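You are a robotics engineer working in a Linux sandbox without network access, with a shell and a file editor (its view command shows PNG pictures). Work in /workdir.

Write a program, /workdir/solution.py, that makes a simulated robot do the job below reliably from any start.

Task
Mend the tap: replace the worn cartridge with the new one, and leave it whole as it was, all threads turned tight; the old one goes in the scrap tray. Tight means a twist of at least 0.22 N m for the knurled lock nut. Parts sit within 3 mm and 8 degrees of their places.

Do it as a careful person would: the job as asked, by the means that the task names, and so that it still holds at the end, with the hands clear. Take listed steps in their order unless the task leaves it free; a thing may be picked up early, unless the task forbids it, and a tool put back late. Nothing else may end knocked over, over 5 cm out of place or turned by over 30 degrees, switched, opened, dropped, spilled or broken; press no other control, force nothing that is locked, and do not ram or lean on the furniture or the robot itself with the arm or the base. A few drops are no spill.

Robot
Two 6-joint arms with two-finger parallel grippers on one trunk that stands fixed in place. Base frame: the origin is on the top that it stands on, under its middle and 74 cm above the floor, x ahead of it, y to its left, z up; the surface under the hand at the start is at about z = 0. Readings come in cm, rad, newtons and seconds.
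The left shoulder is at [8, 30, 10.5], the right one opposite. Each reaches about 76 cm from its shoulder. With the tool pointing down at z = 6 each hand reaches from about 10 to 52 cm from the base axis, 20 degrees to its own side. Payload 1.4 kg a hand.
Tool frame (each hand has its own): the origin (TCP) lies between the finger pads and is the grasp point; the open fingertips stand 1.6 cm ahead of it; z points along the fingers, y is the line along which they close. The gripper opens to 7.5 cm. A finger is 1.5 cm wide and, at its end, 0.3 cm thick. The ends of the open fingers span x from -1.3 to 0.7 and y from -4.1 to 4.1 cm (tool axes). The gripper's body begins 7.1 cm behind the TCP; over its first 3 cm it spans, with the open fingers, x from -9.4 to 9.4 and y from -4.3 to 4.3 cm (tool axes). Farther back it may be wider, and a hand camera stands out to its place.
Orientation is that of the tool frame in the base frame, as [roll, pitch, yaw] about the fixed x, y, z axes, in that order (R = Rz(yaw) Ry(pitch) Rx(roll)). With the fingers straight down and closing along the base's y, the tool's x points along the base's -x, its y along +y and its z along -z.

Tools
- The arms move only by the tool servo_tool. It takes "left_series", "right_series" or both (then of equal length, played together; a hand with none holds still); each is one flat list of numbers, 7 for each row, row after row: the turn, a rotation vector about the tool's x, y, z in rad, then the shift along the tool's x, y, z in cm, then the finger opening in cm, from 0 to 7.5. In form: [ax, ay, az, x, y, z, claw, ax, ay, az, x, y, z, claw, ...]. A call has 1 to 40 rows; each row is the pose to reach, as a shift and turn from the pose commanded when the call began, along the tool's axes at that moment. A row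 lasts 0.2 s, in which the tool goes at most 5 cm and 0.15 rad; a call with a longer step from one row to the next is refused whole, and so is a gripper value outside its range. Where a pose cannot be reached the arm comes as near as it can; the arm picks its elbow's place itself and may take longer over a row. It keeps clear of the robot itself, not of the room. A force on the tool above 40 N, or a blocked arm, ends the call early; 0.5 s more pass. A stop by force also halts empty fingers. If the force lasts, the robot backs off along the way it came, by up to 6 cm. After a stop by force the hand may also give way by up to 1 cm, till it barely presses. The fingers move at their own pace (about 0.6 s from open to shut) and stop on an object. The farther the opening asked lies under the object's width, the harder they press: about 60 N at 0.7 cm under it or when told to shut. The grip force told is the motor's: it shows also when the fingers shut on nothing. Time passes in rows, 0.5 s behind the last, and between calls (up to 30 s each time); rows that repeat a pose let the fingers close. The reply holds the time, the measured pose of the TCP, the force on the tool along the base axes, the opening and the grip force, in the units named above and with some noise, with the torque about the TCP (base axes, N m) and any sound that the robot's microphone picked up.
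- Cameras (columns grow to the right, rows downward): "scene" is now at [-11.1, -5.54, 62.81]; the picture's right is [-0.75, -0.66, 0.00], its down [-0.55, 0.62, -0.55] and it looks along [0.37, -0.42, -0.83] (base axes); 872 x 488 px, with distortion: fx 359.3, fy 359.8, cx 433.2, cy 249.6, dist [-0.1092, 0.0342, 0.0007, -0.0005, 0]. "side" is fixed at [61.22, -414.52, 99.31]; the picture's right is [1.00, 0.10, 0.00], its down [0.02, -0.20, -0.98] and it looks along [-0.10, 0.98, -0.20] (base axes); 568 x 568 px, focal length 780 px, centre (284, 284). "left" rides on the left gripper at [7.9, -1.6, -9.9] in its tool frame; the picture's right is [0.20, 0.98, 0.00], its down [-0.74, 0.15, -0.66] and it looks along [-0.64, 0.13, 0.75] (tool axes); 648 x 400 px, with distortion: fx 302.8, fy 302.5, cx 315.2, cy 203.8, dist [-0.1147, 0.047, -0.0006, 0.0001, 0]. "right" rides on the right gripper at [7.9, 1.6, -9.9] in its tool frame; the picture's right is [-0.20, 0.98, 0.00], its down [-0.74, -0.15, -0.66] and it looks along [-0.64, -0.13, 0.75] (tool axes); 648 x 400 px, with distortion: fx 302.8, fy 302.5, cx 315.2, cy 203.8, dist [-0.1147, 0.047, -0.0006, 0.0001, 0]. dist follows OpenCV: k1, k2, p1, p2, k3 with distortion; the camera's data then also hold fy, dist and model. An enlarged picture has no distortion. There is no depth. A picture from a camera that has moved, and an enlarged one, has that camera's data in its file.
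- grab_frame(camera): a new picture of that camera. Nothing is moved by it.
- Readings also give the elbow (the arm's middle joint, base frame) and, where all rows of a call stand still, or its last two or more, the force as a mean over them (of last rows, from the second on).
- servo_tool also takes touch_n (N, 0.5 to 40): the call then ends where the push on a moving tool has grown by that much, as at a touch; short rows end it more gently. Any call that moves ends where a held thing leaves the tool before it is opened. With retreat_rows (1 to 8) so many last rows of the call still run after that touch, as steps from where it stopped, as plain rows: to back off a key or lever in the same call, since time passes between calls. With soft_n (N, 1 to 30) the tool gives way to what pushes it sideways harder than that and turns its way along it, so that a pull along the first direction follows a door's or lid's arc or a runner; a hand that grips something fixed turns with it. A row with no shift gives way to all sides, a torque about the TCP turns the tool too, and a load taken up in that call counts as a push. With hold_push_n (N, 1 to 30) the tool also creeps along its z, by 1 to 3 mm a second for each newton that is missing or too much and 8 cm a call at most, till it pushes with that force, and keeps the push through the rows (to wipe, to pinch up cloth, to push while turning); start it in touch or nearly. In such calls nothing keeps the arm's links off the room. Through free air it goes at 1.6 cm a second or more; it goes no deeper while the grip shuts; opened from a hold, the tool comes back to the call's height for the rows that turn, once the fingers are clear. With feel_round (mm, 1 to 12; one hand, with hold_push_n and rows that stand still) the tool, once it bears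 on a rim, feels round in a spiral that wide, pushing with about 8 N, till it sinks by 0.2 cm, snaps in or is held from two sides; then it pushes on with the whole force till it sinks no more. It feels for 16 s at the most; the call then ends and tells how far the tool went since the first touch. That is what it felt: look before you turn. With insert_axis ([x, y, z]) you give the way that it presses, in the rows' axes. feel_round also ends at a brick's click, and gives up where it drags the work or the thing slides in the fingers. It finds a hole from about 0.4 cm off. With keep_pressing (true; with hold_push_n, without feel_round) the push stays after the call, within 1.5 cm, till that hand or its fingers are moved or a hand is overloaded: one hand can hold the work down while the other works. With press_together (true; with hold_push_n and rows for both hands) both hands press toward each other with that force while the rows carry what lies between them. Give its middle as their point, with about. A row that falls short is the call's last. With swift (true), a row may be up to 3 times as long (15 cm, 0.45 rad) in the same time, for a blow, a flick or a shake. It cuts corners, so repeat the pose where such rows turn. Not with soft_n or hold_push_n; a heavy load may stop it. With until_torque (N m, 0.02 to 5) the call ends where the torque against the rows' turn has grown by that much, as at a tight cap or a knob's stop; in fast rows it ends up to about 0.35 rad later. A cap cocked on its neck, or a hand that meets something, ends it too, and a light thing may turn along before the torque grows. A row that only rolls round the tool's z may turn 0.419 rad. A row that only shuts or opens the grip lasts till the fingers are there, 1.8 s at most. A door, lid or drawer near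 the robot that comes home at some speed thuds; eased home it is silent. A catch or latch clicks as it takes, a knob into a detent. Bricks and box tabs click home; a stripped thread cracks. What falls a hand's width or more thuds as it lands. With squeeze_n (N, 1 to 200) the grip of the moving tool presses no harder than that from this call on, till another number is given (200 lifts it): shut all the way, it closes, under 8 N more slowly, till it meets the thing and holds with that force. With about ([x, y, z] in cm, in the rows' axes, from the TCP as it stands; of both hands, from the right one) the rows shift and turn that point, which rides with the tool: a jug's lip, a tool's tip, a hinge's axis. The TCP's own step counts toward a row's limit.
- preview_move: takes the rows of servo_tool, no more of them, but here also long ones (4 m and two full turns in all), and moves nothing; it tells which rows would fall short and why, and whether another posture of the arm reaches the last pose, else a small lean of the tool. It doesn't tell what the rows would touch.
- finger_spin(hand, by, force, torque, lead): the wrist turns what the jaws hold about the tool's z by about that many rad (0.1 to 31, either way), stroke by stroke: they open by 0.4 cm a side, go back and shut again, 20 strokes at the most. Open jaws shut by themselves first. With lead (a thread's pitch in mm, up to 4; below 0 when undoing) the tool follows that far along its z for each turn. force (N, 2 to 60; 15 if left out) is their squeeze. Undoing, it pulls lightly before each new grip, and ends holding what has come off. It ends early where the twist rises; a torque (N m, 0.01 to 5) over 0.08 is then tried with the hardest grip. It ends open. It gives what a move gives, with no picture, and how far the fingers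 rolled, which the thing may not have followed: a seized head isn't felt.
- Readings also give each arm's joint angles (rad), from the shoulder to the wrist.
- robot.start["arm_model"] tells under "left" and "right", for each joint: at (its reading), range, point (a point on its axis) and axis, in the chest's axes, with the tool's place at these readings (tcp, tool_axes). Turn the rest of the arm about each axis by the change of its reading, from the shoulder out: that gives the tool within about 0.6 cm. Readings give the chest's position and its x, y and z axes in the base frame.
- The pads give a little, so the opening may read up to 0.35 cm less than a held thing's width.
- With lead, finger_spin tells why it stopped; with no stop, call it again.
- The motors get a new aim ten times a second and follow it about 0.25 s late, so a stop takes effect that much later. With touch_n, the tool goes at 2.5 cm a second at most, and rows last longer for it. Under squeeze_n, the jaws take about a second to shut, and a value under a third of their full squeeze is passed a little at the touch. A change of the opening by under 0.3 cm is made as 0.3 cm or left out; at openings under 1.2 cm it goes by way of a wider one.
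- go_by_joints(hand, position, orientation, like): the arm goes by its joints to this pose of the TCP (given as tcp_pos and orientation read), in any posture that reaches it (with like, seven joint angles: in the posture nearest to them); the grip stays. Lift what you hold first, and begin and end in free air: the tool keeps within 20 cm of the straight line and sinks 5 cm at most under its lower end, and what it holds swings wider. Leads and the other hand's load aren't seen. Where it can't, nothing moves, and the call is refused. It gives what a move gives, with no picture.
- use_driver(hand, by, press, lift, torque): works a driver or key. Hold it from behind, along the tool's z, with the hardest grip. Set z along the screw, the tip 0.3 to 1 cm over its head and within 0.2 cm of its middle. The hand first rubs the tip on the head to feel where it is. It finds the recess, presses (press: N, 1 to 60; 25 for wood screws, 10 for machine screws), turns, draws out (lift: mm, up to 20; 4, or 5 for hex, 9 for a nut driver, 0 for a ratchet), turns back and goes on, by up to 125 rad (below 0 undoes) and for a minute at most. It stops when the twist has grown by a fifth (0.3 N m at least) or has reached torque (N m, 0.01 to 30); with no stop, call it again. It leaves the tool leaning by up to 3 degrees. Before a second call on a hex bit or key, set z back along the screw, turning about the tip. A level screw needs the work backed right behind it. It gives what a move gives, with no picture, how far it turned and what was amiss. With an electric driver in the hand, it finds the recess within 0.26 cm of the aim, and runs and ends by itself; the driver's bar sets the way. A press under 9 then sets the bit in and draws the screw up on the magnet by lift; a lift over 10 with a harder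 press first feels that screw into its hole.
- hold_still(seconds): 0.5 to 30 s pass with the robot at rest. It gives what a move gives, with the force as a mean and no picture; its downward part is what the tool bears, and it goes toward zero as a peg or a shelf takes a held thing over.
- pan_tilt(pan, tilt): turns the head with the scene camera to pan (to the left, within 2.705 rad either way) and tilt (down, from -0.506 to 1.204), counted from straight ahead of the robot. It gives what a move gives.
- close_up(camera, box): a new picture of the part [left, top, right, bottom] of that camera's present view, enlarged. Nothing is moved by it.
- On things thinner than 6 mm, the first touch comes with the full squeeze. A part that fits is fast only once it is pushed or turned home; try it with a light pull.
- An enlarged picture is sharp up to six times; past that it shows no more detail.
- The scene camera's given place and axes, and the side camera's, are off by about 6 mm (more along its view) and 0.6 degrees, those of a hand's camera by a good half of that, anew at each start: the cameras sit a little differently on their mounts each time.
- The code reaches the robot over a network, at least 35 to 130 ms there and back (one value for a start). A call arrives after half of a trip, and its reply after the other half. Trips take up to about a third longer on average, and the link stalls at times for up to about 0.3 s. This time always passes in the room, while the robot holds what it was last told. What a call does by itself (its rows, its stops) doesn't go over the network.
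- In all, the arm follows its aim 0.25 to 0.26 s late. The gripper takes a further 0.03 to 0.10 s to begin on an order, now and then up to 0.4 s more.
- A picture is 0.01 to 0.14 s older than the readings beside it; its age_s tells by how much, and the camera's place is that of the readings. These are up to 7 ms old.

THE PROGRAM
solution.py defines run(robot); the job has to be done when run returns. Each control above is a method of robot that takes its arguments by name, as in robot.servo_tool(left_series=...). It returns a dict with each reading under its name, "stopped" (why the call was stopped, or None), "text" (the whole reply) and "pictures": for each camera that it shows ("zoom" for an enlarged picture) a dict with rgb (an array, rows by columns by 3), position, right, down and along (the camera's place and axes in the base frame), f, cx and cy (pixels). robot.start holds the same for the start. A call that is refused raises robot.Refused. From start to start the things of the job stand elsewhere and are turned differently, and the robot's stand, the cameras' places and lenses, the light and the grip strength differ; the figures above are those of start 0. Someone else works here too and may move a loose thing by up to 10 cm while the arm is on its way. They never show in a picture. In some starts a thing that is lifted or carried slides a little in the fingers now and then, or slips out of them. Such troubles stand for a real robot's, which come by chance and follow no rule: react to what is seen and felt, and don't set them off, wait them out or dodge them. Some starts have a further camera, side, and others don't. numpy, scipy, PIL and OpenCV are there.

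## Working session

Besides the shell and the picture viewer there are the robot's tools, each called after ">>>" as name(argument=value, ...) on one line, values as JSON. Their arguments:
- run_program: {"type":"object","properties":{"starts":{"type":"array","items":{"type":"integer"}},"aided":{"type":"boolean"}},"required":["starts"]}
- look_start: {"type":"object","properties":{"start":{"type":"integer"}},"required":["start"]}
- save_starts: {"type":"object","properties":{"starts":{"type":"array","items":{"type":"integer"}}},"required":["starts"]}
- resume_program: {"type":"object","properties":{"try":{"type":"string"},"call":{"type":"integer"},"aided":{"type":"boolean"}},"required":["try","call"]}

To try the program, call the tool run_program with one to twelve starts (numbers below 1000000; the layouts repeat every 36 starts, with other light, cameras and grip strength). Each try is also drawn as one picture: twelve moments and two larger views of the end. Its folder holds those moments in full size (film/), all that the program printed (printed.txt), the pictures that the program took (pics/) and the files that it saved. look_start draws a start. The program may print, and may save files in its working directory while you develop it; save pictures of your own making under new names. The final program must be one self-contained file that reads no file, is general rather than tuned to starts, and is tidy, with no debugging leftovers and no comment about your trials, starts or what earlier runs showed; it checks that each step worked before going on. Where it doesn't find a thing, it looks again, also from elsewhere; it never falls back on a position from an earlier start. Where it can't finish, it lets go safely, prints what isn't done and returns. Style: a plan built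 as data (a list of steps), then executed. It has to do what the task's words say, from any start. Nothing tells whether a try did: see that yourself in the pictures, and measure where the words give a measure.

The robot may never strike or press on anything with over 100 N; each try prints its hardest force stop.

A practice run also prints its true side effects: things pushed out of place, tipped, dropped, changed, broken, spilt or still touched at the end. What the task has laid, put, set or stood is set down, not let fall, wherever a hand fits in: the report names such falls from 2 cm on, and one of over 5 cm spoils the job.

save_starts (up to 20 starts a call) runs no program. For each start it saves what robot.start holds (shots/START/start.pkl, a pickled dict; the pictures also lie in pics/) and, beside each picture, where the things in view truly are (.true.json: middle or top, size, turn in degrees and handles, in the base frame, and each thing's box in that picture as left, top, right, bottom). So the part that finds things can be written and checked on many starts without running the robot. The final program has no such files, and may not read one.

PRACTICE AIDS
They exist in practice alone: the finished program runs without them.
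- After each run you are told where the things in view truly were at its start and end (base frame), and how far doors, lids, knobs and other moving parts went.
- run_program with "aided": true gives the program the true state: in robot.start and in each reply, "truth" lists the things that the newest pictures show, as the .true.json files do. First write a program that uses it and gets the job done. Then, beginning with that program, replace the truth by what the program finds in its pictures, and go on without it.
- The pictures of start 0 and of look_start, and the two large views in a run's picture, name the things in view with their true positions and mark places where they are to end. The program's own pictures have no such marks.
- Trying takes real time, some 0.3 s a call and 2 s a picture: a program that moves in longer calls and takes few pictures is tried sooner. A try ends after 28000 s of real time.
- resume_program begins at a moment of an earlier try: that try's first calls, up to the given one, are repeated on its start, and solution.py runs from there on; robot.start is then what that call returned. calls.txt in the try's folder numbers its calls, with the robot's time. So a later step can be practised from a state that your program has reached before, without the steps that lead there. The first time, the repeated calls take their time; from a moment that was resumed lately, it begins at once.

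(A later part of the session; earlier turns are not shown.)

```bash
cd /workdir && cat src/d_scene.py src/e_hand.py
```

```text
# ---------------------------------------------------------------- the bench, seen from above

CELL = 0.5
BENCH_GRID = np.stack(np.meshgrid(np.arange(-20, 70, CELL), np.arange(-80, 80, CELL), indexing="ij"), -1)
GROUND = np.dstack([BENCH_GRID, np.zeros(BENCH_GRID.shape[:2])])


def cell_of(points):
    index = np.round((np.asarray(points)[..., :2] - BENCH_GRID[0, 0]) / CELL).astype(int)
    return tuple(np.moveaxis(np.clip(index, 0, np.array(BENCH_GRID.shape[:2]) - 1), -1, 0))


def from_above(shot, mask, z=0.0):
    """The mask as it lies on the bench's grid at height z; 0 where the picture doesn't reach."""
    pixels = shot.project(GROUND + z * UP)
    return sample(mask.astype(np.float32), pixels) * shot.within(pixels)


def find_slab(shots, colour, half, z):
    """The place and turn at which a coloured rectangle fits the pictures best, with its score."""
    inner = np.max([from_above(s, coloured(s.image, colour), z) for s in shots], axis=0)
    bench = np.max([from_above(s, coloured(s.image, "bench"), z) for s in shots], axis=0)
    steps = np.arange(-28, 29) * CELL
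    around = np.stack(np.meshgrid(steps, steps, indexing="ij"), -1)
    best = 0.0, None
    for yaw in np.radians(np.arange(-90, 90, 5)):
        beyond = np.max(np.abs(around @ rot(yaw * UP)[:2, :2]) - half, axis=-1)
        body, rim = np.clip(0.5 - beyond / CELL, 0, 1), np.clip(1.5 - np.abs(beyond - 1.0) / CELL, 0, 1)
        body, rim = (np.float32(k / k.sum()) for k in (body, rim))
        fill = cv2.filter2D(inner, -1, body)
        score = np.sqrt(np.abs(fill)) * (fill + cv2.filter2D(bench - inner, -1, rim) - 2 * cv2.filter2D(bench, -1, body))
        peak = np.unravel_index(score.argmax(), score.shape)
        if score[peak] > best[0]:
            best = score[peak], upright(yaw, GROUND[peak])
    return best[1], best[0]


def find_tap(shot):
    """The tap's frame: origin on the bench under its axis, y toward the red dot. None if not seen."""
    guess, score = find_slab([shot], "wood", BOARD[:2], 0.5)
    if score < 0.2:
        return None
    askew, reach = (1e-4, 1.0) if shot.camera == "scene" else (0.07, 2.5)
    fit = sight_board(shot, guess, [askew, askew, 0.1, 2, 2, 25 * askew], reach)
    around = corners_of((-0.25, 0, 0.25), (-0.25, 0, 0.25), [0])
    red, blue = (sample(shot.image[..., 0] - shot.image[..., 2], shot.project(fit.pose @ (dot + around))).mean()
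                 for dot in BODY_DOTS)
    if fit.support < 0.2 or abs(red - blue) < 25:
        return None
    level = Pose(turn_between(fit.pose.R[:, 2], UP), shot.pose.p) @ fit.pose.shifted(-shot.pose.p)
    return upright(level.yaw + np.pi * (red < blue), level.p * [1, 1, 0])


def find_tray(shots):
    pose, score = find_slab(shots, "red", TRAY[:2] + 0.6, TRAY[2] / 2)
    return pose if score > 0.5 else None


def blue_things(shot):
    """Places on the bench of blue things as large as a cartridge's body, the likeliest first."""
    count, labels, stats, centres = cv2.connectedComponentsWithStats(coloured(shot.image, "blue").astype(np.uint8))
    bench, found = coloured(shot.image, "bench"), []
    for i in range(1, count):
        place = shot.at_height(centres[i], 1.7)[0]
        area = stats[i, 4] / shot.scale_at(place) ** 2
        if 2.5 < area < 22 and 0 < place[0] < 60 and abs(place[1]) < 65:
            on_bench = sample(bench.astype(np.float32), shot.project(place * [1, 1, 0] + circle(24, 4))).mean()
            if on_bench > 0.2:
                found.append((on_bench * min(area, 9), place * [1, 1, 0]))
    return [place for _, place in sorted(found, key=lambda f: -f[0])]


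def block_round(points):
    """The smaller of the upright box and the upright cylinder that enclose the points; a thin post gets a margin."""
    flat, top = np.float32(points[:, :2]), points[:, 2].max()
    middle, size, angle = cv2.minAreaRect(flat)
    centre, radius = cv2.minEnclosingCircle(flat)
    if np.ptp(points[:, 2]) > 3 * radius:
        return Block(upright(0, (*centre, 0)), (0, 0), radius + 0.8, top)
    if np.pi * radius ** 2 < np.prod(size):
        return Block(upright(0, (*centre, 0)), (0, 0), radius, top)
    return Block(upright(np.radians(angle), (*middle, 0)), np.array(size) / 2, 0, top)


def block_corners(block, margin):
    feet = corners_of((-1, 1), (-1, 1), [0]) * [*block.half, 0]
    rims = np.vstack([circle(8, block.rounding + margin, z) for z in (0, block.top + margin / 2)])
    return block.place @ (feet[:, None] + rims).reshape(-1, 3)


def gaps(points, block):
    """For each point: the level distance from the block (below 0 inside it) and the height over its top."""
    x, y = np.moveaxis(np.abs((points[..., :2] - block.place.p[:2]) @ block.place.R[:2, :2]) - block.half, -1, 0)
    return signed_distance(x, y) - block.rounding, points[..., 2] - block.top


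def signed_distance(a, b):
    """The distance from the quadrant in which both a and b are below 0."""
    return np.hypot(np.maximum(a, 0), np.maximum(b, 0)) + np.minimum(np.maximum(a, b), 0)


def clearance(points, blocks):
    """The least gap between the blocks and each set of points."""
    return functools.reduce(np.minimum, (signed_distance(*gaps(points, block)).min(axis=-1) for block in blocks))


class Bench:
    """Which cells have shown bare, which lie under or behind known things, and which show something unknown."""

    def __init__(self):
        self.bare, self.shaded, self.strange = np.zeros((3, *BENCH_GRID.shape[:2]), bool)

    def note(self, shot, blocks, pieces, reach):
        """Takes in a picture, up to reach cm from its camera; the blocks and the convex pieces are known."""
        known = shot.covered([block_corners(block, 1.8) for block in blocks])
        unknown = ~(coloured(shot.image, "benchlike") | known | (widened(shot.covered(pieces), 8) > 0))
        near = np.linalg.norm(BENCH_GRID - shot.pose.p[:2], axis=-1) < reach
        seen = near & (from_above(shot, coloured(shot.image, "bench")) > 0.5)
        under = np.any([gaps(GROUND, block)[0] < 1.8 for block in blocks], axis=0)
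        if not self.shaded.any():
            self.shaded |= near & (from_above(shot, known) > 0.5)
        self.bare |= seen
        self.shaded |= under
        self.strange &= ~(seen | under)
        self.strange |= binary_opening(near & (from_above(shot, unknown) > 0.5), np.ones((2, 2)))

    def room(self):
        """For each cell, how far it is from where something unknown may stand; below 0 within that."""
        known = binary_closing(self.bare | self.shaded, np.ones((3, 3))) & ~self.strange
        return (distance_transform_edt(known) - distance_transform_edt(~known)) * CELL

    def clearance(self, points):
        """The least gap between each set of points and what is unknown, which is taken to be low at its edge."""
        return (self.room()[cell_of(points)] + np.maximum(points[..., 2] - 6, 0) / 1.7).min(axis=-1)

    def newcomers(self):
        """Places of small things that have turned up where the bench was bare."""
        count, _, stats, centres = cv2.connectedComponentsWithStats(np.uint8(self.strange & self.bare))
        return [np.r_[BENCH_GRID[0, 0] + CELL * centres[i, ::-1], 0] for i in range(1, count)
                if 2 < stats[i, 4] * CELL ** 2 < 120]


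# ---------------------------------------------------------------- ways to hold a part and to lay it down

SIDE_COST, HEAD_COST = 8, 16


@functools.cache
def rests(part):
    """Directions in the part's frame that may point up when it is let go, and what each leaves to be done."""
    def tipped(ways, degrees, cost):
        return np.c_[np.sin(np.radians(degrees)) * ways + np.cos(np.radians(degrees)) * UP, np.full(len(ways), cost)]

    rows = [[(*UP, 0)]] + [tipped(circle(20), degrees, degrees / 7) for degrees in (6, 12, 18)]
    if part is RING:
        rows += [np.multiply(row, [1, 1, -1, 1]) for row in rows]
    rows = np.vstack(rows + [tipped(side_rests(part), 90, SIDE_COST), [(*head_rest(part), HEAD_COST)]])
    return rows[:, :3], rows[:, 3]


def slant_cost(z_slope, y_slope):
    """What it costs that the tool leans, given the upward shares of its z and y axes."""
    lean = np.arccos(np.clip(-z_slope, -1, 1))
    return 1.2 * lean + 30 * np.maximum(lean - 1.0, 0) + 3 * np.abs(y_slope)


def rest_costs(part, turns, places):
    """For each pose of the tool in the part's frame and each rest: the cost of letting go in that way."""
    ups, costs = rests(part)
    points = hand_points(part.opening)
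    slopes = np.float32(ups @ turns)
    lowest = functools.reduce(np.minimum, (slopes @ point for point in np.float32(points[ConvexHull(points).vertices])))
    dip = (part.corners @ ups.T).min(axis=0) + 0.1 - lowest - places @ ups.T
    return costs + 12 * np.maximum(dip, 0) + slant_cost(slopes[..., 2], slopes[..., 1])


@functools.cache
def grips_of(part):
    """Poses of the tool in the part's frame (rotations, positions), and how far each is from the straight grip."""
    depth, spare = part.grip - part.pinch[2], max(np.ptp(part.waist) / 2 - 0.45, 0)
    yaws, pitches, heights, depths = (column.ravel() for column in np.meshgrid(
        np.radians(np.arange(0, 360, 6)), np.radians(np.arange(-180, 180, 4)),
        np.unique([-spare, 0, spare]), np.unique([depth, max(depth, 1.25)])))
    turns = Rotation.from_euler("ZY", np.c_[yaws, np.pi + pitches]).as_matrix()
    places = part.pinch + heights[:, None] * UP - depths[:, None] * turns[:, :, 2]
    awkward = 0.5 * np.abs(heights) + 2 * (depths - depth) + 0.1 * np.abs(pitches)
    costs = np.concatenate([rest_costs(part, *rows).min(axis=1)
                            for rows in zip(np.array_split(turns, 20), np.array_split(places, 20))])
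    return turns, places, costs + awkward + 3 * (awkward > 1e-6)


@functools.cache
def fitting_grip(part, index):
    """This one of the part's grips, or None if the fingers would meet the rest of the part on their way round its waist."""
    turns, places, _ = grips_of(part)
    grip = Pose(turns[index], places[index])
    points = grip.inv() @ part.solid.edges[::3, :3]
    points = np.vstack([points + shift for shift in ((0.25, 0, -0.25), (-0.25, 0, -0.25))])
    if not any(fingers_solid(opening).inside(points).any() for opening in (part.width + 0.2, part.opening)):
        return grip


def settled(part, pose, surface):
    """The pose into which the part tips when it is let go on a surface at this height."""
    corners = pose @ part.corners
    pose = tipped_flat(part, pose, corners[corners[:, 2].argmin()])
    return pose.shifted((surface - (pose @ part.corners)[:, 2].min()) * UP)


# ---------------------------------------------------------------- the arm

JOINTS = [0, 1, 3, 4, 5, 6]


class Chain:
    """The arm's kinematics in terms of the motors' readings."""

    def __init__(self, model, chest):
        self.zero = np.array(model["at"])[JOINTS]
        self.low, self.high = (np.array(model["range"])[JOINTS] + [0.025, -0.025]).T
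        self.points = np.array(model["point"])[JOINTS] + chest
        self.axes = unit(np.array(model["axis"])[JOINTS])
        self.tool = Pose(Rotation.from_matrix(np.transpose(model["tool_axes"])).as_matrix(), model["tcp"] + chest)

    def links(self, q):
        """The tool's pose, and the joints' places and axes."""
        link, points, axes = Pose(), [], []
        for point, axis, angle in zip(self.points, self.axes, q - self.zero):
            points.append(link @ point)
            axes.append(link.R @ axis)
            turn = rot(axis * angle)
            link = link @ Pose(turn, point - turn @ point)
        return link @ self.tool, np.array(points), np.array(axes)

    def forward(self, q):
        """The tool's pose and the Jacobian of its twist."""
        tool, points, axes = self.links(q)
        return tool, np.c_[axes, np.cross(axes, tool.p - points)].T

    def inverse(self, pose, q, offsets):
        """Readings that bring the tool to pose; at a joint's limit the tool leans instead."""
        weights = np.array([2, 2, 2, 1, 1, 1.0])
        for _ in range(25):
            tool, jacobian = self.forward(q + offsets)
            jacobian, miss = weights[:, None] * jacobian, weights * tool.twist_to(pose)
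            step = np.linalg.lstsq(jacobian, miss, rcond=None)[0]
            free = ~(((q >= self.high) & (step > 0)) | ((q <= self.low) & (step < 0)))
            step = np.linalg.lstsq(jacobian * free, miss, rcond=None)[0]
            size = np.abs(step).max()
            q = np.clip(q + step * min(1.0, 0.4 / max(size, 1e-9)), self.low, self.high)
            if size < 1e-3:
                break
        return q


class Hand:
    """One arm with its camera. Poses are true ones: the errors of the readings are calibrated away."""

    def __init__(self, robot, side):
        self.robot, self.side = robot, side
        self.chain = Chain(robot.start["arm_model"][side], np.array(robot.start["chest position"]))
        self.heard = ""
        self.take_readings(robot.start)
        self.aim = self.chain.forward(self.q)[0]
        self.opening = 7.5
        self.offsets, self.foot, self.fix = np.zeros(6), np.zeros(3), Pose()
        self.mount = self.aim.inv() @ Shot(robot.start["pictures"][side]).pose
        self.mount_seen = self.gain = None
        self.views = []

    def take_readings(self, reply):
        """Keeps a reply's readings; the coarse joint angles are refined by the tool's pose."""
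        q = np.array(reply[self.side + "_joint angles"])[JOINTS]
        read = Pose(Rotation.from_euler("xyz", reply[self.side + "_orientation"]).as_matrix(),
                    reply[self.side + "_tcp_pos"])
        tool, jacobian = self.chain.forward(q)
        self.q = q + np.linalg.lstsq(jacobian, tool.twist_to(read), rcond=None)[0]
        self.twist = reply[self.side + "_ft_torque"][2]
        self.width = reply[self.side + "_gripper_width"]
        self.heard += str(reply.get("heard", ""))

    def modelled(self, q):
        return self.chain.forward(q + self.offsets)[0].shifted(self.foot)

    @property
    def tool(self):
        return self.fix @ self.modelled(self.q)

    def polar(self, point):
        """Bearing and distance of a point from the arm's foot."""
        x, y = point[:2] - self.chain.points[0, :2] - self.foot[:2]
        return np.arctan2(y, x), np.hypot(x, y)

    def at_polar(self, bearing, distance, z):
        return np.r_[self.chain.points[0, :2] + self.foot[:2] + distance * rot(bearing * UP)[:2, 0], z]

    def pieces(self):
        """Convex bodies that enclose the arm and its gripper."""
        joints = self.chain.links(self.q + self.offsets)[1] + self.foot
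        joints[0, 2] = 0
        links = [np.vstack([a + 7.5 * sphere(24), b + 7.5 * sphere(24)]) for a, b in zip(joints, joints[1:])]
        return links + [self.tool @ (hand_points(self.width)[:, None] + 2 * sphere(8)).reshape(-1, 3)]

    def joints_for(self, pose, near=None):
        if near is None:
            bearing = self.polar(pose.p)[0]
            near = np.array([bearing, 0.2, 1.9, 1.2, 1.57, np.clip(wrap(bearing - pose.yaw), -2, 2)])
        return self.chain.inverse((self.fix.inv() @ pose).shifted(-self.foot), near, self.offsets)

    def reaches(self, pose, lean=0.01):
        miss = (self.fix @ self.modelled(self.joints_for(pose))).twist_to(pose)
        return np.linalg.norm(miss[:3]) < lean and np.linalg.norm(miss[3:]) < 0.3

    # Seeing

    def look(self):
        picture = self.robot.grab_frame(camera=self.side)["pictures"][self.side]
        if self.gain is None:
            self.gain = white_balance(Shot(picture))
        return Shot(picture, self.gain, self.side).placed(self.tool @ self.mount)

    def fingers(self):
        return self.tool, fingers_solid(self.width)

    def find_mount(self):
        """Measures where the camera sits against the open fingers."""
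        tips = self.tool @ [(x, y, z) for x, z in ((1, 2.2), (-1, -1.5)) for y in (-5, 5)]
        fit = sight_fingers(close_up(self.robot, self.look(), tips).placed(self.mount), self.width)
        if fit.support < 0.5:
            return False
        self.mount_seen = self.mount, fit
        self.mount = fit.pose.inv() @ self.mount
        return True

    def sight_tap(self, shot, tap, reach=1.0):
        """Corrects the hand's pose by the tap's board in a fresh picture. Returns that picture, or None."""
        fit = sight_board(shot, tap, [0.03 * reach] * 3 + [0.7 * reach] * 3, reach)
        if fit.support < 0.3:
            return None
        camera = tap @ fit.pose.inv() @ shot.pose
        carry = np.eye(6)
        carry[3:, :3] = np.cross(np.eye(3), camera.p - tap.p).T
        spread = carry @ np.linalg.inv(fit.information) @ carry.T + np.diag([0.002] * 3 + [0.04] * 3) ** 2
        if all(np.abs(q - self.q).max() > 0.08 for q, _, _ in self.views) and len(self.views) < 12:
            self.views.append((self.q, camera, np.linalg.inv(np.linalg.cholesky(spread))))
            self.calibrate()
        self.fix = camera @ self.mount.inv() @ self.modelled(self.q).inv()
        return shot.placed(camera)

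    def calibrate(self):
        """Fits the joints' offsets, the arm's foot and the camera's mount to the views of the tap."""
        given, fingers = self.mount_seen
        trust = np.linalg.cholesky(fingers.information).T

        def misses(x):
            self.offsets, self.foot = x[:6], x[6:9]
            self.mount = fingers.pose.nudged(x[9:]).inv() @ given
            rows = [weight @ (self.modelled(q) @ self.mount).twist_to(camera) for q, camera, weight in self.views]
            return np.concatenate(rows + [x[:6] / [0.03, 0.015, 0.015, 0.06, 0.06, 0.06], x[6:9] / [1, 1, 0.4],
                                          trust @ x[9:]])

        misses(least_squares(misses, np.r_[self.offsets, self.foot, np.zeros(6)], loss="soft_l1", f_scale=2,
                             x_scale="jac", max_nfev=15).x)

    # Moving

    def follow(self, poses, opening=None, step=2.5, turn=0.12, hold=1, **options):
        """Goes through the poses, by at most step cm and turn rad a row. Returns whether that ended early."""
        self.opening = self.opening if opening is None else opening
        q, aims = self.joints_for(poses[0], self.q), [self.aim]
        for pose in poses:
            q = self.joints_for(pose, q)
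            aims.append(self.chain.forward(q)[0])
        legs = [a.twist_to(b) for a, b in zip(aims, aims[1:])]
        costs = [max(np.linalg.norm(leg[:3]) / turn, np.linalg.norm(leg[3:]) / step, 1e-6) for leg in legs]
        marks = np.r_[0, np.cumsum(costs)]
        shares = np.ones(int(np.ceil(marks[-1])) + (marks[-1] > 1.5))
        shares[[0, -1]] = 0.5
        stations = np.interp(np.cumsum(shares) / shares.sum() * marks[-1], marks, np.arange(len(marks)))
        stations = np.minimum(stations, len(legs) - 1e-9)
        rows = [aims[int(s)].nudged(legs[int(s)] * (s % 1)) for s in stations] + [aims[-1]] * hold
        return self.play(rows, [self.opening] * len(rows), **options)

    def play(self, aims, openings, **options):
        """Sends poses, given as readings, as rows. Returns whether a stop or a shortfall ended them early."""
        while aims:
            count = next((i for i, aim in enumerate(aims[:40]) if (self.aim.inv() @ aim).R.trace() < -0.9),
                         min(len(aims), 40))
            rows = [self.aim.inv() @ aim for aim in aims[:count]]
            series = [np.r_[rotvec(row.R), row.p, opening] for row, opening in zip(rows, openings)]
            reply = self.robot.servo_tool(**{self.side + "_series": np.ravel(series).tolist()}, **options)
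            self.take_readings(reply)
            if reply["stopped"] or any("out of reach" in key for key in reply):
                self.rebase()
                return True
            self.aim, aims, openings = aims[count - 1], aims[count:], openings[count:]
        return False

    def rebase(self):
        """Counts the next move from where the tool is."""
        self.aim = self.chain.forward(self.q)[0]

    def take_up_lag(self):
        """Lets the next move make up for most of what the tool trails its aim by."""
        lag = self.aim.twist_to(self.chain.forward(self.q)[0])
        self.aim = self.aim.nudged(0.7 * lag * np.repeat([np.linalg.norm(lag[:3]) > 0.018, 1], 3))

    def go(self, pose, **options):
        return self.follow([pose], **options)

    def set_opening(self, opening, **options):
        self.opening = opening
        return self.play([self.aim] * 2, [opening] * 2, **options)
```

```bash
cd /workdir && cat src/f_work.py
```

```text
# ---------------------------------------------------------------- what is known of the workplace

REACH = 46
LOOKOUT_HEIGHT = 16.2


class Trouble(Exception):
    """A step didn't work; it may be tried again."""


class Workplace:
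    """Where everything is, and the choices that follow from that. Each part is fitted, loose, lost or held."""

    def __init__(self, robot):
        self.robot = robot
        self.hands = [Hand(robot, side) for side in ("right", "left")]
        self.has_head = "head pan, tilt" in robot.start
        self.hand = self.fitter = self.tap = self.tray = None
        self.fitted = {part: part.seat for part in (WORN, NUT, RING, DOME, LEVER)}      # heights on the tap
        self.loose = {}                                                                 # poses
        self.lost = {}                                                                  # last known places
        self.held = self.in_hand = None
        self.bench = Bench()
        self.failed_grasps = []

    # The parts' whereabouts

    def on_axis(self, height):
        return self.tap.shifted(height * UP)

    def held_pose(self):
        return self.hand.tool @ self.in_hand

    def placed(self, but=None):
        poses = {part: self.on_axis(height) for part, height in self.fitted.items()} | self.loose
        return {part: pose for part, pose in poses.items() if part is not but}

    def forget(self, part):
        for record in (self.fitted, self.loose, self.lost):
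            record.pop(part, None)
        if self.held is part:
            self.held = None

    def hold(self, part):
        self.in_hand = self.hand.tool.inv() @ self.placed()[part]
        self.forget(part)
        self.held = part

    def lay(self, part, pose):
        if part is RING and pose.tilt > np.pi / 2:
            pose = pose @ Pose(rot((np.pi, 0, 0)), part.height * UP)
        self.forget(part)
        self.loose[part] = upright(pose.yaw, pose.p) if pose.tilt < 0.12 else pose

    def lose(self, part):
        pose = self.held_pose() if self.held is part else self.placed()[part]
        self.forget(part)
        self.lost[part] = pose @ part.middle * [1, 1, 0]

    def stands_free(self, part, taker):
        """Whether the part stands upright on the bench, apart from other things and within the taker's reach."""
        pose = self.loose.get(part)
        return (pose is not None and pose.tilt < 0.01 and taker.polar(pose.p)[1] < REACH
                and clearance(pose @ part.corners, self.blocks(but=part)) > 0.6)

    def in_tray(self, part):
        return part in self.loose and np.all(np.abs(self.tray.inv() @ self.loose[part] @ part.middle)[:2] < TRAY[:2] - 1.5)

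    # What is in the way

    def blocks(self, but=None):
        """The known things on the bench, as upright blocks."""
        blocks = [Block(self.tap @ Pose(p=(x, 0, 0)), *shape) for x, *shape in TAP_BLOCKS]
        if self.tray:
            a, b, top = TRAY - [0.25, 0.25, 0]
            blocks.append(Block(self.tray, (a, b), 0, TRAY_FLOOR))
            blocks += [Block(self.tray @ Pose(p=(x, y, 0)), (a - abs(x), b - abs(y)), 0.3, top)
                       for x, y in ((a, 0), (-a, 0), (0, b), (0, -b))]
        return blocks + [block_round(pose @ piece) for part, pose in self.placed(but).items() for piece in part.solid.pieces]

    def robot_blocks(self):
        """The head's pole, which leans backward, the arms' feet and the idle hand."""
        blocks = [Block(Pose(), (0, 0), 4.8, 60), Block(Pose(p=(-10, 0, 0)), (6, 0), 6, 60)]
        blocks += [Block(Pose(p=hand.chain.points[:2].mean(axis=0)), (0, 0), 6.5, 60) for hand in self.hands]
        return blocks + [Block(upright(hand.tool.yaw, hand.tool.p), (9, 4), 2, 60) for hand in self.hands if hand is not self.hand]

    def screens(self, part):
        """The placed solids that may hide the part from the hand's camera, the fingers first."""
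        return [self.hand.fingers(), (self.tap, TAP_BODY)] + [(pose, other.solid) for other, pose in self.placed(part).items()]

    def note(self, shot):
        """Enters a fresh picture in the bench's map."""
        own = next((hand for hand in self.hands if hand.side == shot.camera), None)
        pieces = [piece for hand in self.hands if hand is not own for piece in hand.pieces()]
        carried = ([own.fingers()] if own else []) + ([(self.held_pose(), self.held.solid)] if self.held else [])
        pieces += [place @ piece for place, solid in carried for piece in solid.pieces]
        self.bench.note(shot, self.blocks(), pieces, 30 if own else np.inf)

    # Choosing hands and views

    def nearer_hand(self, point):
        return min(self.hands, key=lambda hand: hand.polar(point)[1])

    def hand_for(self, point, preferred):
        return preferred if preferred.polar(point)[1] < REACH else self.nearer_hand(point)

    def view_yaw(self):
        """The tool's yaw at which its camera sees the tap's board broadside."""
        bearing = self.hand.polar(self.tap.p)[0]
        return bearing + 0.9 * wrap(self.tap.yaw - bearing, np.pi)

    def lookouts(self, place):
        """Poses of the tool from which its camera sees the place, from different sides."""
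        hand = self.hand
        for yaw in hand.polar(place)[0] + np.array([0.6, -0.6, 0, 1.3, -1.3]):
            for back in (3, 0, 6, -3, 9, 13, 17):
                view = pointing_down(yaw, place * [1, 1, 0] + rot(yaw * UP) @ (-back, 0, LOOKOUT_HEIGHT))
                points = view @ hand_points(7.5)
                if (14 < hand.polar(view.p)[1] < 33 and clearance(points, self.robot_blocks()) > 0
                        and self.bench.clearance(points) > 0 and hand.reaches(view, lean=0.2)):
                    yield view
                    break

    def places_near(self, around, reach):
        """Points near a place on which a part may have come to rest: on the bench, and up the things on it."""
        ground = GROUND[::5, ::5][(np.linalg.norm(BENCH_GRID - around[:2], axis=-1) < reach)[::5, ::5]]
        ground = ground[self.bench.room()[cell_of(ground)] > -4]
        tops = np.max([block.top * (gaps(ground, block)[0] < 2) for block in self.blocks()], axis=0)
        return np.array([point + z * UP for point, top in zip(ground, tops) for z in np.arange(0, top + 0.1, 1.8)]).reshape(-1, 3)

    def plausibility(self, part, pose):
        """How likely it is that the part has come to rest so: flat on the bench, or else low down against something."""
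        points = pose @ part.filling
        apart = 1 - np.mean(np.any([solid.inside(place.inv() @ points) for place, solid in self.screens(part)[1:]], axis=0))
        if abs((pose @ part.corners)[:, 2].min()) < 1.3 and off_flat(part, pose) < 0.2:
            return apart
        propped = clearance(points, self.blocks(but=part)) < 1.2
        return apart * (0.92 - 0.015 * points[:, 2].mean()) * (1 if propped else 0.75)

    # Choosing grips

    @staticmethod
    def grasp_at(part, pose, yaw):
        return pointing_down(yaw, pose.p + part.grip * UP)

    def tool_for(self, pose, yaw):
        """The tool's pose that puts the held part at pose; of its like turns, the one nearest to yaw."""
        spare = wrap(yaw - (pose @ self.in_hand.inv()).yaw)
        spare = 0.0 if self.held is LEVER else spare - wrap(spare, np.pi) if self.held.keyed else spare
        return pose @ upright(spare) @ self.in_hand.inv()

    def held_straight(self):
        """Whether the held part sits in the fingers so that it can be fitted."""
        part, (x, _, z) = self.held, self.in_hand.p
        turn = wrap(self.tool_for(self.tap, self.view_yaw()).yaw - self.view_yaw())
        return (-self.in_hand.R[2, 2] > np.cos(0.13) and abs(x) < 0.65 and -0.4 < z - part.grip < 0.8
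                and not (part is LEVER and abs(turn) > 0.6))

    def grasps(self, part, pose, yaw):
        """The tool's rotations, positions and yaws for all grips of the part at pose, and their costs on a bare bench.

        A grip is cheap if it is near the yaw, leans little, and lets the part be stood up and fitted."""
        turns, places, costs = grips_of(part)
        turns, places = pose.R @ turns, pose @ places
        yaws = np.arctan2(-turns[:, 0, 1], turns[:, 1, 1])
        lowest = (turns[:, 2] @ hand_points(part.opening).T).min(axis=1) + places[:, 2]
        costs = (costs + slant_cost(turns[:, 2, 2], turns[:, 2, 1]) + 0.3 * np.abs(wrap(yaws - yaw))
                 + 25 * np.maximum(min((pose @ part.corners)[:, 2].min(), 0.3) + 0.1 - lowest, 0))
        if pose.tilt < 0.5:
            turn = wrap(self.tap.yaw + yaws - pose.yaw - self.view_yaw(), np.pi if part.keyed else 2 * np.pi)
            costs += np.abs(turn) * {LEVER: 3, NEW: 1.5, DOME: 1.5, RING: 0.5}.get(part, 0)
        return turns, places, yaws, costs

    def best_grasp(self, part):
        """The tool's pose for the loose part: a cheap grip that is clear of other things and hasn't just failed."""
        hand, pose = self.hand, self.loose[part]
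        turns, places, yaws, costs = self.grasps(part, pose, hand.tool.yaw)
        swivels = np.abs(wrap(yaws - hand.polar(pose.p)[0]))
        costs += 0.15 * swivels + 99 * (swivels > 2)
        for failed in self.failed_grasps:
            costs += 4 * ((np.linalg.norm(places - failed.p, axis=1) < 1.5) & (np.sum(turns * failed.R, axis=(1, 2)) > 2.85))
        near, own = np.argsort(costs)[:3000], hand_points(part.least_opening)
        sight_line = np.linspace(0.2, 0.8, 7)[:, None] * (hand.mount.p - 2 * UP)
        points, sight_line, wrist = (local @ turns[near].transpose(0, 2, 1) + places[near, None]
                                     for local in (np.vstack([own, own - 3 * UP]), sight_line, WRIST))
        blocks = self.blocks(but=part) + self.robot_blocks()
        gap = clearance(points, blocks)
        costs = (costs[near] + 25 * np.maximum(0.25 - gap, 0) + 2 * np.maximum(1.5 - gap, 0)
                 + 2 * (clearance(sight_line, blocks) < 0) + np.clip(1.5 - self.bench.clearance(points), 0, 4)
                 + np.clip(-4 * self.bench.clearance(wrist), 0, 20))
        for grip in filter(None, (fitting_grip(part, i) for i in near[np.argsort(costs)[:np.sum(costs < 50)]])):
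            if hand.reaches(pose @ grip, lean=0.06):
                return pose @ grip
        raise Trouble(f"the fingers can't get at the {part.name}")

    def opening_for(self, part, grasp):
        """How wide the fingers may be at this grasp."""
        roomy = clearance(grasp @ hand_points(part.opening), self.blocks(but=part)) > 0.7
        return part.opening if roomy else part.least_opening

    # Choosing where to let go

    def letting_go(self):
        """The tool's poses for laying the held part on the origin and for taking it up from there."""
        part, grip = self.held, self.in_hand.inv()
        pose = Pose(turn_between(rests(part)[0][rest_costs(part, grip.R[None], grip.p[None]).argmin()], UP))
        pose = upright(-(pose @ grip).yaw) @ pose
        pose = pose.shifted(-np.r_[(pose @ part.pinch)[:2], (pose @ part.corners)[:, 2].min()])
        lying = settled(part, pose, 0)
        _, _, yaws, costs = self.grasps(part, lying, 0)
        regrip = next(filter(None, (fitting_grip(part, i) for i in np.argsort(costs + 3 * np.maximum(np.abs(yaws) - 1.6, 0)))))
        return pose @ grip, lying @ regrip

    def room_at(self, spots, tools):
        """For each spot (an upright pose), the least gap that is left round the held part and the hand at these poses."""
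        turns, places = np.array([spot.R.T for spot in spots]), np.array([spot.p for spot in spots])[:, None]
        part = tools[0] @ self.in_hand @ self.held.filling[:40]
        part = np.vstack([part, tools[0] @ self.in_hand @ self.held.corners]) @ turns + places
        hand = np.vstack([tool @ hand_points(self.held.opening) for tool in tools]) @ turns + places
        blocks = [block for block in self.blocks() if block.top > places[0, 0, 2] + 0.3]
        return np.min([clearance(part, blocks) - 0.5, self.bench.clearance(part) - 0.3,
                       clearance(hand, blocks + self.robot_blocks()), self.bench.clearance(hand) + 0.5], axis=0)

    def best_spot(self, ground, costs):
        """Of the points of ground, with their costs, the roomiest and handiest for the held part; as an upright pose."""
        hand, both = self.hand, self.letting_go()
        bearings, distances = np.reshape([hand.polar(point) for point in ground], (-1, 2)).T
        costs = costs + 1.5 * np.maximum(distances - 33, 0)
        order, swivels = np.argsort(costs), np.arange(-1.8, 1.81, 0.3)
        for tools, near in itertools.product((both, both[:1]), np.array_split(order[:750], len(order[:750]) // 251 + 1)):
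            spots = [upright(bearings[i] + swivel, ground[i]) for i in near for swivel in swivels]
            room = self.room_at(spots, tools)
            for i in np.argsort((costs[near, None] + 2 * np.abs(swivels)).ravel() + 5 * np.maximum(3.5 - room, 0)):
                if room[i] > 0.9 and all(hand.reaches(spots[i] @ tool, lean=0.05) for tool in tools):
                    return spots[i]
        raise Trouble(f"there is no room for the {self.held.name}")

    def spot_aside(self, taker):
        """A spot on the bench near the tap, within the taker's reach; if need be, room is left for handing over."""
        ground = GROUND[::3, ::3].reshape(-1, 3)
        ground = ground[(self.bench.room()[cell_of(ground)] > 2.5) & (clearance(ground[:, None], self.blocks()) > 2.5)]
        distances = {hand: np.array([hand.polar(point)[1] for point in ground]) for hand in self.hands}
        costs = np.linalg.norm(ground - self.tap.p, axis=1) + 1.5 * np.maximum(distances[taker] - 36, 0)
        if not self.held.keyed and any(pose and taker.polar(pose.p)[1] > REACH - 1 for pose in (self.tray, self.loose.get(NEW))):
            costs += 3 * np.clip(REACH + 2 - np.max(list(distances.values()), axis=0), 0, 8)
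        if (self.letting_go()[0] @ self.in_hand).tilt > 0.5:
            taker = self.hand
        fine = np.all([(distances[hand] > 17) & (distances[hand] < REACH - 3) for hand in (self.hand, taker)], axis=0)
        return self.best_spot(ground[fine], costs[fine])

    def spot_in_tray(self):
        offsets = corners_of((-2, -1, 0, 1, 2), (-1, 0, 1), [TRAY_FLOOR])
        return self.best_spot(self.tray @ offsets, 2 * np.linalg.norm(offsets, axis=1))
```

```bash
cd /workdir && cat src/g_handle.py
```

```text
# ---------------------------------------------------------------- moving, looking and handling

SQUEEZE = 45
CARRY_HEIGHT = 8.6
APPROACH = 3.5
SLIDE = 1.2                 # room left under a carried part, in case it slides in the fingers
DETOURS = np.array(sorted(np.arange(-14, 7, 0.5), key=abs))


class Handling(Workplace):
    """Getting about the bench, finding parts, and picking them up and laying them down."""

    scene_gain = None

    # Moving

    def use(self, hand):
        """Makes this the working hand."""
        if self.hand not in (None, hand):
            self.withdraw()
        self.hand = hand
        if self.tap:
            self.calibrate(hand)

    def calibrate(self, hand):
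        """Shows the tap to the hand's camera till it has seen it from three sides."""
        bearing, distance = hand.polar(self.tap.p)
        middle = hand.at_polar(bearing, min(distance, 29), 16.5)
        for turn, beyond in ((0, 4.5), (0.6, 2), (-0.6, 0), (0, -2.5), (0.3, 4.5), (-0.3, 2)):
            if len(hand.views) >= 3:
                return
            yaw = self.view_yaw() + turn
            self.travel(pointing_down(yaw, middle + rot(yaw * UP) @ (beyond, 0, 0)), margin=1.2, opening=7.5)
            if hand.mount_seen or hand.find_mount():
                hand.sight_tap(hand.look(), self.tap, 1.5 if hand.views else 4.5)
        if len(hand.views) < 2:
            raise Trouble("the hand's camera doesn't find the tap")

    def travel(self, goal, margin=0.9, opening=None):
        """Goes to goal in an arc round the arm's foot, clear of the robot's body and above everything on the way."""
        hand, start, ends = self.hand, self.hand.tool, []
        for pose in (start, goal):
            bearing, distance = hand.polar(pose.p)
            ends.append(np.r_[bearing, distance, wrap(pose.yaw - bearing), rotvec(pointing_down(pose.yaw).R.T @ pose.R)])
        way = np.linalg.norm(goal.p[:2] - start.p[:2]) + 9 * np.linalg.norm((ends[1] - ends[0])[2:])
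        points, blocks = hand_points(max(hand.width, opening or 0)), self.blocks() if self.tap else []
        body, path, heights = self.robot_blocks(), [], []
        if self.held:
            points = np.vstack([points, self.in_hand @ self.held.corners, self.in_hand @ self.held.filling])
            margin += SLIDE
        for bearing, distance, swivel, *lean in np.linspace(*ends, int(way / 1.2) + 2):
            distance = min(distance, max(27, *(end[1] - 30 * abs(bearing - end[0]) for end in ends)))
            pose = pointing_down(bearing + swivel, hand.at_polar(bearing, distance, 0)) @ Pose(rot(lean))
            detours = DETOURS[:, None] * rot(bearing * UP)[:, 0]
            path.append(pose.shifted(detours[np.minimum(clearance(pose @ points + detours[:, None], body), 1.5).argmax()]))
            placed = path[-1] @ points
            floor = CARRY_HEIGHT - placed[:, 2].min() if way > 3 else min(start.p[2], goal.p[2])
            heights.append(max([floor] + [margin - above[beside < 1.6].min(initial=99)
                                          for beside, above in (gaps(placed, block) for block in blocks)]))
        heights = maximum_filter1d(np.maximum(heights, np.linspace(start.p[2], goal.p[2], len(path))), 3)
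        heights = np.minimum(np.maximum.accumulate(heights), np.maximum.accumulate(heights[::-1])[::-1])
        poses = [pose.shifted(z * UP) for pose, z in zip(path, heights)] + [goal]
        if self.check(hand.follow(poses, opening, turn=0.14)):
            raise Trouble("the hand met something on its way")

    def move(self, goal, **options):
        """A straight move. Returns whether a touch or a torque ended it early."""
        return self.check(self.hand.go(goal, **options))

    def check(self, stopped):
        """Passes on whether a move ended early, after making sure that a held part is still there."""
        part = self.held
        if part and not self.grips(part):
            self.lose(part)
            self.hand.set_opening(min(self.hand.width + 0.6, 7.5))
            raise Trouble(f"the {part.name} slipped out of the fingers")
        return stopped

    def sink(self, goal, heights, touch=11, way=UP):
        """Lowers the tool by stages to these heights over goal. Returns whether it met nothing.

        The joints' friction sets the tool off to one side as it sinks; each stage steers against that."""
        for height in heights:
            self.hand.take_up_lag()
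            if self.move(goal.shifted(height * way), step=0.4, touch_n=touch, hold=0):
                return False
        return True

    def rise_to(self, height):
        tool = self.hand.tool
        self.move(tool.shifted(max(height - tool.p[2], 0) * UP), step=0.8)

    def swing(self, outward, distance):
        """Takes the hand high up to this distance from its foot, turned out to its own side by outward rad."""
        bearing = outward if self.hand.side == "left" else -outward
        self.travel(pointing_down(bearing, self.hand.at_polar(bearing, distance, 16.5)), opening=None if self.held else 7.5)

    def withdraw(self):
        self.swing(0.7, 23)

    # Looking

    def scene(self):
        picture = self.robot.grab_frame(camera="scene")["pictures"]["scene"]
        if self.scene_gain is None:
            self.scene_gain = white_balance(Shot(picture))
        return Shot(picture, self.scene_gain, "scene")

    def sweep(self):
        """Pictures of the hand's camera as the arm swings over the bench: outward close by, and back farther off."""
        for distance, bearings in ((18, (-1.1, -0.55, 0, 0.55, 1.1)), (24, (0.85, 0.3, -0.25, -0.8))):
            for outward in bearings:
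                self.swing(outward, distance)
                yield self.hand.look()

    def overviews(self):
        """Wide pictures of the bench; a scene camera that doesn't ride on a head is too far off to give them."""
        return [self.scene()] if self.has_head else self.sweep()

    def views_all_round(self):
        """Wide pictures from the head, turned this way and that, and then from each hand that may be used."""
        for pan in (0.0, -0.6, 0.6) if self.has_head else ():
            self.robot.pan_tilt(pan=pan, tilt=1.05)
            yield self.scene()
        for hand in [self.hand] if self.held else self.hands:
            self.use(hand)
            yield from self.sweep()

    def look(self):
        shot = self.hand.look()
        if np.linalg.norm((self.hand.tool.p - self.tap.p)[:2]) < 12:
            shot = self.hand.sight_tap(shot, self.tap) or shot
        if shot.pose.p[2] > 14:
            self.note(shot)
        return shot

    def sight(self):
        """A picture that is placed by the tap's board in it, or None if that doesn't show well."""
        hand = self.hand
        return hand.sight_tap(hand.look(), self.tap) or hand.sight_tap(hand.look(), self.tap, 3)

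    def over_tap(self, opening):
        """Brings the fitter over the tap. Returns its picture from there."""
        self.use(self.fitter)
        top = max([STEM_TOP] + [height + part.height for part, height in self.fitted.items()])
        for turn in (0, 0.3, -0.3):
            self.travel(pointing_down(self.view_yaw() + turn, self.tap.p + (top + 2.5) * UP), opening=opening)
            shot = self.sight()
            if shot:
                return shot
        raise Trouble("the hand's camera has lost the tap")

    def close_fit(self, shot, part, guesses, axes, spreads, reach=0.7):
        """Fits the part in a close-up, from one guess after another till one of them is borne out."""
        zoom = close_up(self.robot, shot, np.vstack([surroundings(part, guess, reach) for guess in guesses]))
        fits = []
        for guess in guesses:
            fits.append(fit_part(zoom, part, guess, axes, spreads, self.screens(part), reach))
            if fits[-1].support > 0.7:
                break
        return max(fits, key=lambda fit: fit.support)

    def measure_held(self, shot=None):
        """Measures how the held part sits between the fingers. Returns whether it could be made out."""
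        shot, part, tool = shot or self.look(), self.held, self.hand.tool
        axis, across = unit(self.in_hand.R[:, 2] * [1, 0, 1]), np.array([0.0, 1.0, 0.0])
        turn, pinch = turn_between(self.in_hand.R[:, 2], axis) @ self.in_hand.R, self.in_hand @ part.pinch * [1, 0, 1]
        axes = tool.R @ np.column_stack([np.cross(across, axis), across, axis])
        for pitches, enough in (((0, 0.15, -0.15, 0.35, -0.35), 0.5), (np.arange(-1.5, 1.6, 0.25), 0.42)):
            guesses = [tool @ Pose(rot(pitch * across) @ turn, pinch) @ Pose(p=-part.pinch) for pitch in sorted(pitches, key=abs)]
            fit = self.close_fit(shot, part, guesses, axes, IN_FINGERS)
            if fit.support > enough:
                self.in_hand = tool.inv() @ fit.pose
                return True
        return False

    def on_tap(self, part):
        """Looks whether the part sits square on the tap. If so, notes its height and returns its pose against its seat."""
        self.forget(part)
        self.fitted[part] = part.seat
        guesses = [self.on_axis(height) for height in np.arange(part.seat, part.entry + 0.5, 0.9)]
        fit = self.close_fit(self.over_tap(7.5), part, guesses, self.tap.R, ON_TAP)
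        seen = self.on_axis(part.seat).inv() @ fit.pose
        if fit.support < 0.55 or seen.tilt > 0.15 or np.linalg.norm(seen.p[:2]) > 0.5 or (part is LEVER and abs(seen.yaw) > 0.4):
            return self.lose(part)
        self.fitted[part] = max(fit.pose.p[2], part.seat)
        return seen

    def refit(self, part, enough=0.62, reaches=(0.7, 2.0)):
        """Measures the loose part, unless it is hidden. Returns whether it may be there; if not, it counts as lost."""
        shot, known = self.look(), self.loose[part]
        if in_view(shot, known @ part.filling, self.screens(part)).mean() < 0.35:
            return True
        spreads = STANDING if known.tilt < 0.01 else FLAT if off_flat(part, known) < 0.06 else LYING
        enough -= 0.12 * (part.colour == "chrome" and known.tilt > 0.01)
        for reach in reaches:
            fit = self.close_fit(shot, part, [known], np.eye(3), spreads, reach)
            if fit.support > enough and right_colour(shot, part, fit.pose, self.screens(part)):
                self.lay(part, fit.pose)
                return True
        self.lose(part)
        return False

    # Searching

    def merit(self, part, fit):
        return fit.support * self.plausibility(part, fit.pose)

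    def sightings(self, part, view, around, reach):
        """Goes to view and returns what looks like the part within reach of a place, the likeliest first."""
        self.travel(view, opening=7.5)
        shot, screens, merit, found = self.look(), self.screens(part), functools.partial(self.merit, part), []
        for group in likely_poses(shot, part, self.places_near(around, reach), screens):
            zoom = close_up(self.robot, shot, np.vstack([surroundings(part, pose, 0.7) for pose in group]))
            fits = sorted((fit_lying(shot, zoom, part, pose, screens) for pose in group), key=merit, reverse=True)
            if merit(fits[0]) > 0.4:
                found.append(Sighting(zoom, screens, fits[:4]))
            if merit(fits[0]) > 0.68:
                break
        return sorted(found, key=lambda sighting: -merit(sighting.fits[0]))

    def bear_out(self, part, sighting):
        """Looks from other sides at what was sighted. Returns whether it is the part, which then counts as found."""
        place, merit = sighting.fits[0].pose @ part.middle, functools.partial(self.merit, part)
        others = (view for view in self.lookouts(place)
                  if np.linalg.norm((view @ self.hand.mount).p - sighting.shot.pose.p) > 7)
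        for view in itertools.islice(others, 2):
            for second in self.sightings(part, view, place, 3.5)[:1]:
                fit, sighting = max(agreed(part, sighting, second), key=merit, default=None), second
                if fit and merit(fit) > 0.5:
                    self.lay(part, fit.pose)
                    return True
        return False

    def places_to_search(self, part):
        """Where the part was last, where wide views show something new, then farther and farther round."""
        around, places = self.lost[part], []
        yield around
        self.withdraw()
        for shot in self.overviews():
            self.note(shot)
            places += blue_things(shot) if part is NEW else []
        yield from sorted(places + self.bench.newcomers(), key=lambda place: np.linalg.norm(place - around))[:5]
        places = around + np.vstack([circle(5, 12), circle(10, 25)])
        yield from places[self.bench.room()[cell_of(places)] > -3]

    def search(self, part):
        """Finds the part if it is lost."""
        if part not in self.lost or (np.linalg.norm(self.lost[part] - self.tap.p) < 5 and self.on_tap(part)):
            return
        for place in self.places_to_search(part):
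            self.use(self.hand_for(place, self.hand))
            for view in itertools.islice(self.lookouts(place), 2):
                if any(self.bear_out(part, sighting) for sighting in self.sightings(part, view, place, 14)[:2]):
                    return
        raise Trouble(f"the {part.name} isn't to be found")

    # Picking up and laying down

    def grips(self, part):
        return -0.55 < self.hand.width - part.width < 0.3

    def shut_on(self, part):
        """Shuts the fingers. Returns whether they have the part; if not, they open again."""
        opening = self.hand.opening
        self.hand.set_opening(0.0, squeeze_n=SQUEEZE)
        if self.grips(part):
            return True
        self.hand.set_opening(opening)
        return False

    def hover(self, part, grasp):
        """The tool's pose back from a grasp and above the loose part."""
        back = grasp @ Pose(p=-APPROACH * UP)
        return back.shifted(max((self.loose[part] @ part.corners)[:, 2].max() + 2.8 - back.p[2], 7.5 - back.p[2], 1) * UP)

    def back_off(self, part):
        hover = self.hover(part, self.hand.tool)
        self.check(self.hand.follow([self.hand.tool @ Pose(p=-APPROACH * UP), hover], step=0.8))

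    def pick_up(self, part, preferred):
        """Takes the loose part, unless it turns out to be lost."""
        self.use(self.hand_for(self.loose[part].p, preferred))
        grasp = self.best_grasp(part)
        for _ in range(3):
            self.travel(self.hover(part, grasp), opening=part.opening)
            if not self.refit(part):
                return self.failed_grasps.append(grasp)
            grasp = self.best_grasp(part)
            if np.linalg.norm(self.hand.tool.twist_to(self.hover(part, grasp)) * [4, 4, 4, 1, 1, 0]) < 1.6:
                break
        else:
            self.travel(self.hover(part, grasp))
        if self.close_in(part, grasp):
            self.hold(part)
            self.rise_to(self.hand.tool.p[2] + 1.5)
            self.measure_held()
            self.failed_grasps.clear()
        elif part in self.loose and self.loose[part].tilt > 0.01:
            self.lose(part)

    def close_in(self, part, grasp):
        """Brings the fingers round the loose part and shuts them. Returns whether that worked; if not, backs off."""
        hover, way, pinch = self.hover(part, grasp), -grasp.R[:, 2], self.loose[part] @ part.pinch
        self.move(hover, opening=self.opening_for(part, grasp), hold=0)
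        if self.sink(grasp, [APPROACH], way=way) and self.sink(grasp, [1.0], way=way) and self.refit(part, 0.5, [0.7]):
            grasp = grasp.shifted(self.loose[part] @ part.pinch - pinch)
            self.sink(grasp, (0.45, 0.05), touch=8, way=way)
            if (self.hand.tool.p - grasp.p) @ way < 0.4 and self.shut_on(part):
                return True
        self.failed_grasps.append(grasp)
        self.hand.follow([self.hand.tool @ Pose(p=-2 * UP), hover], step=0.8)
        return False

    def carry_over(self, spot):
        """Carries the held part over the spot and looks. Returns the picture."""
        self.travel((spot @ self.letting_go()[0]).shifted(CARRY_HEIGHT * UP))
        shot = self.look()
        self.measure_held(shot)
        return shot

    def lay_down(self, spot):
        """Lowers the held part onto the spot till it bears, lets go, backs off and looks at it."""
        part, goal = self.held, spot @ self.letting_go()[0]
        if self.move(goal.shifted(1.7 * UP), step=0.5, touch_n=11, hold=0):
            self.rise_to(goal.p[2] + CARRY_HEIGHT)
            raise Trouble(f"something is in the way of the {part.name}")
        for _ in range(5):
            before, aloft = self.hand.tool.p[2], self.hand.tool.p[2] > goal.p[2] + 0.6
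            self.move(goal.shifted(-1.2 * UP), step=0.15, touch_n=9 if aloft and before < goal.p[2] + 1.5 else 6, hold=0)
            if self.hand.tool.p[2] > before - 0.2 and not aloft:
                break
        pose = self.held_pose()
        self.lay(part, settled(part, pose, (pose @ part.corners)[:, 2].min()))
        self.hand.set_opening(part.opening)
        self.back_off(part)
        self.refit(part)

    def set_aside(self, taker):
        """Lays the held part on a free spot of the bench, as near to upright as the grip allows."""
        if self.has_head:
            self.note(self.scene())
        for _ in range(4):
            spot = self.spot_aside(taker)
            self.carry_over(spot)
            if self.room_at([spot], self.letting_go()[:1])[0] > 0.3:
                return self.lay_down(spot)
        raise Trouble(f"no spot for the {self.held.name} stays free")
```

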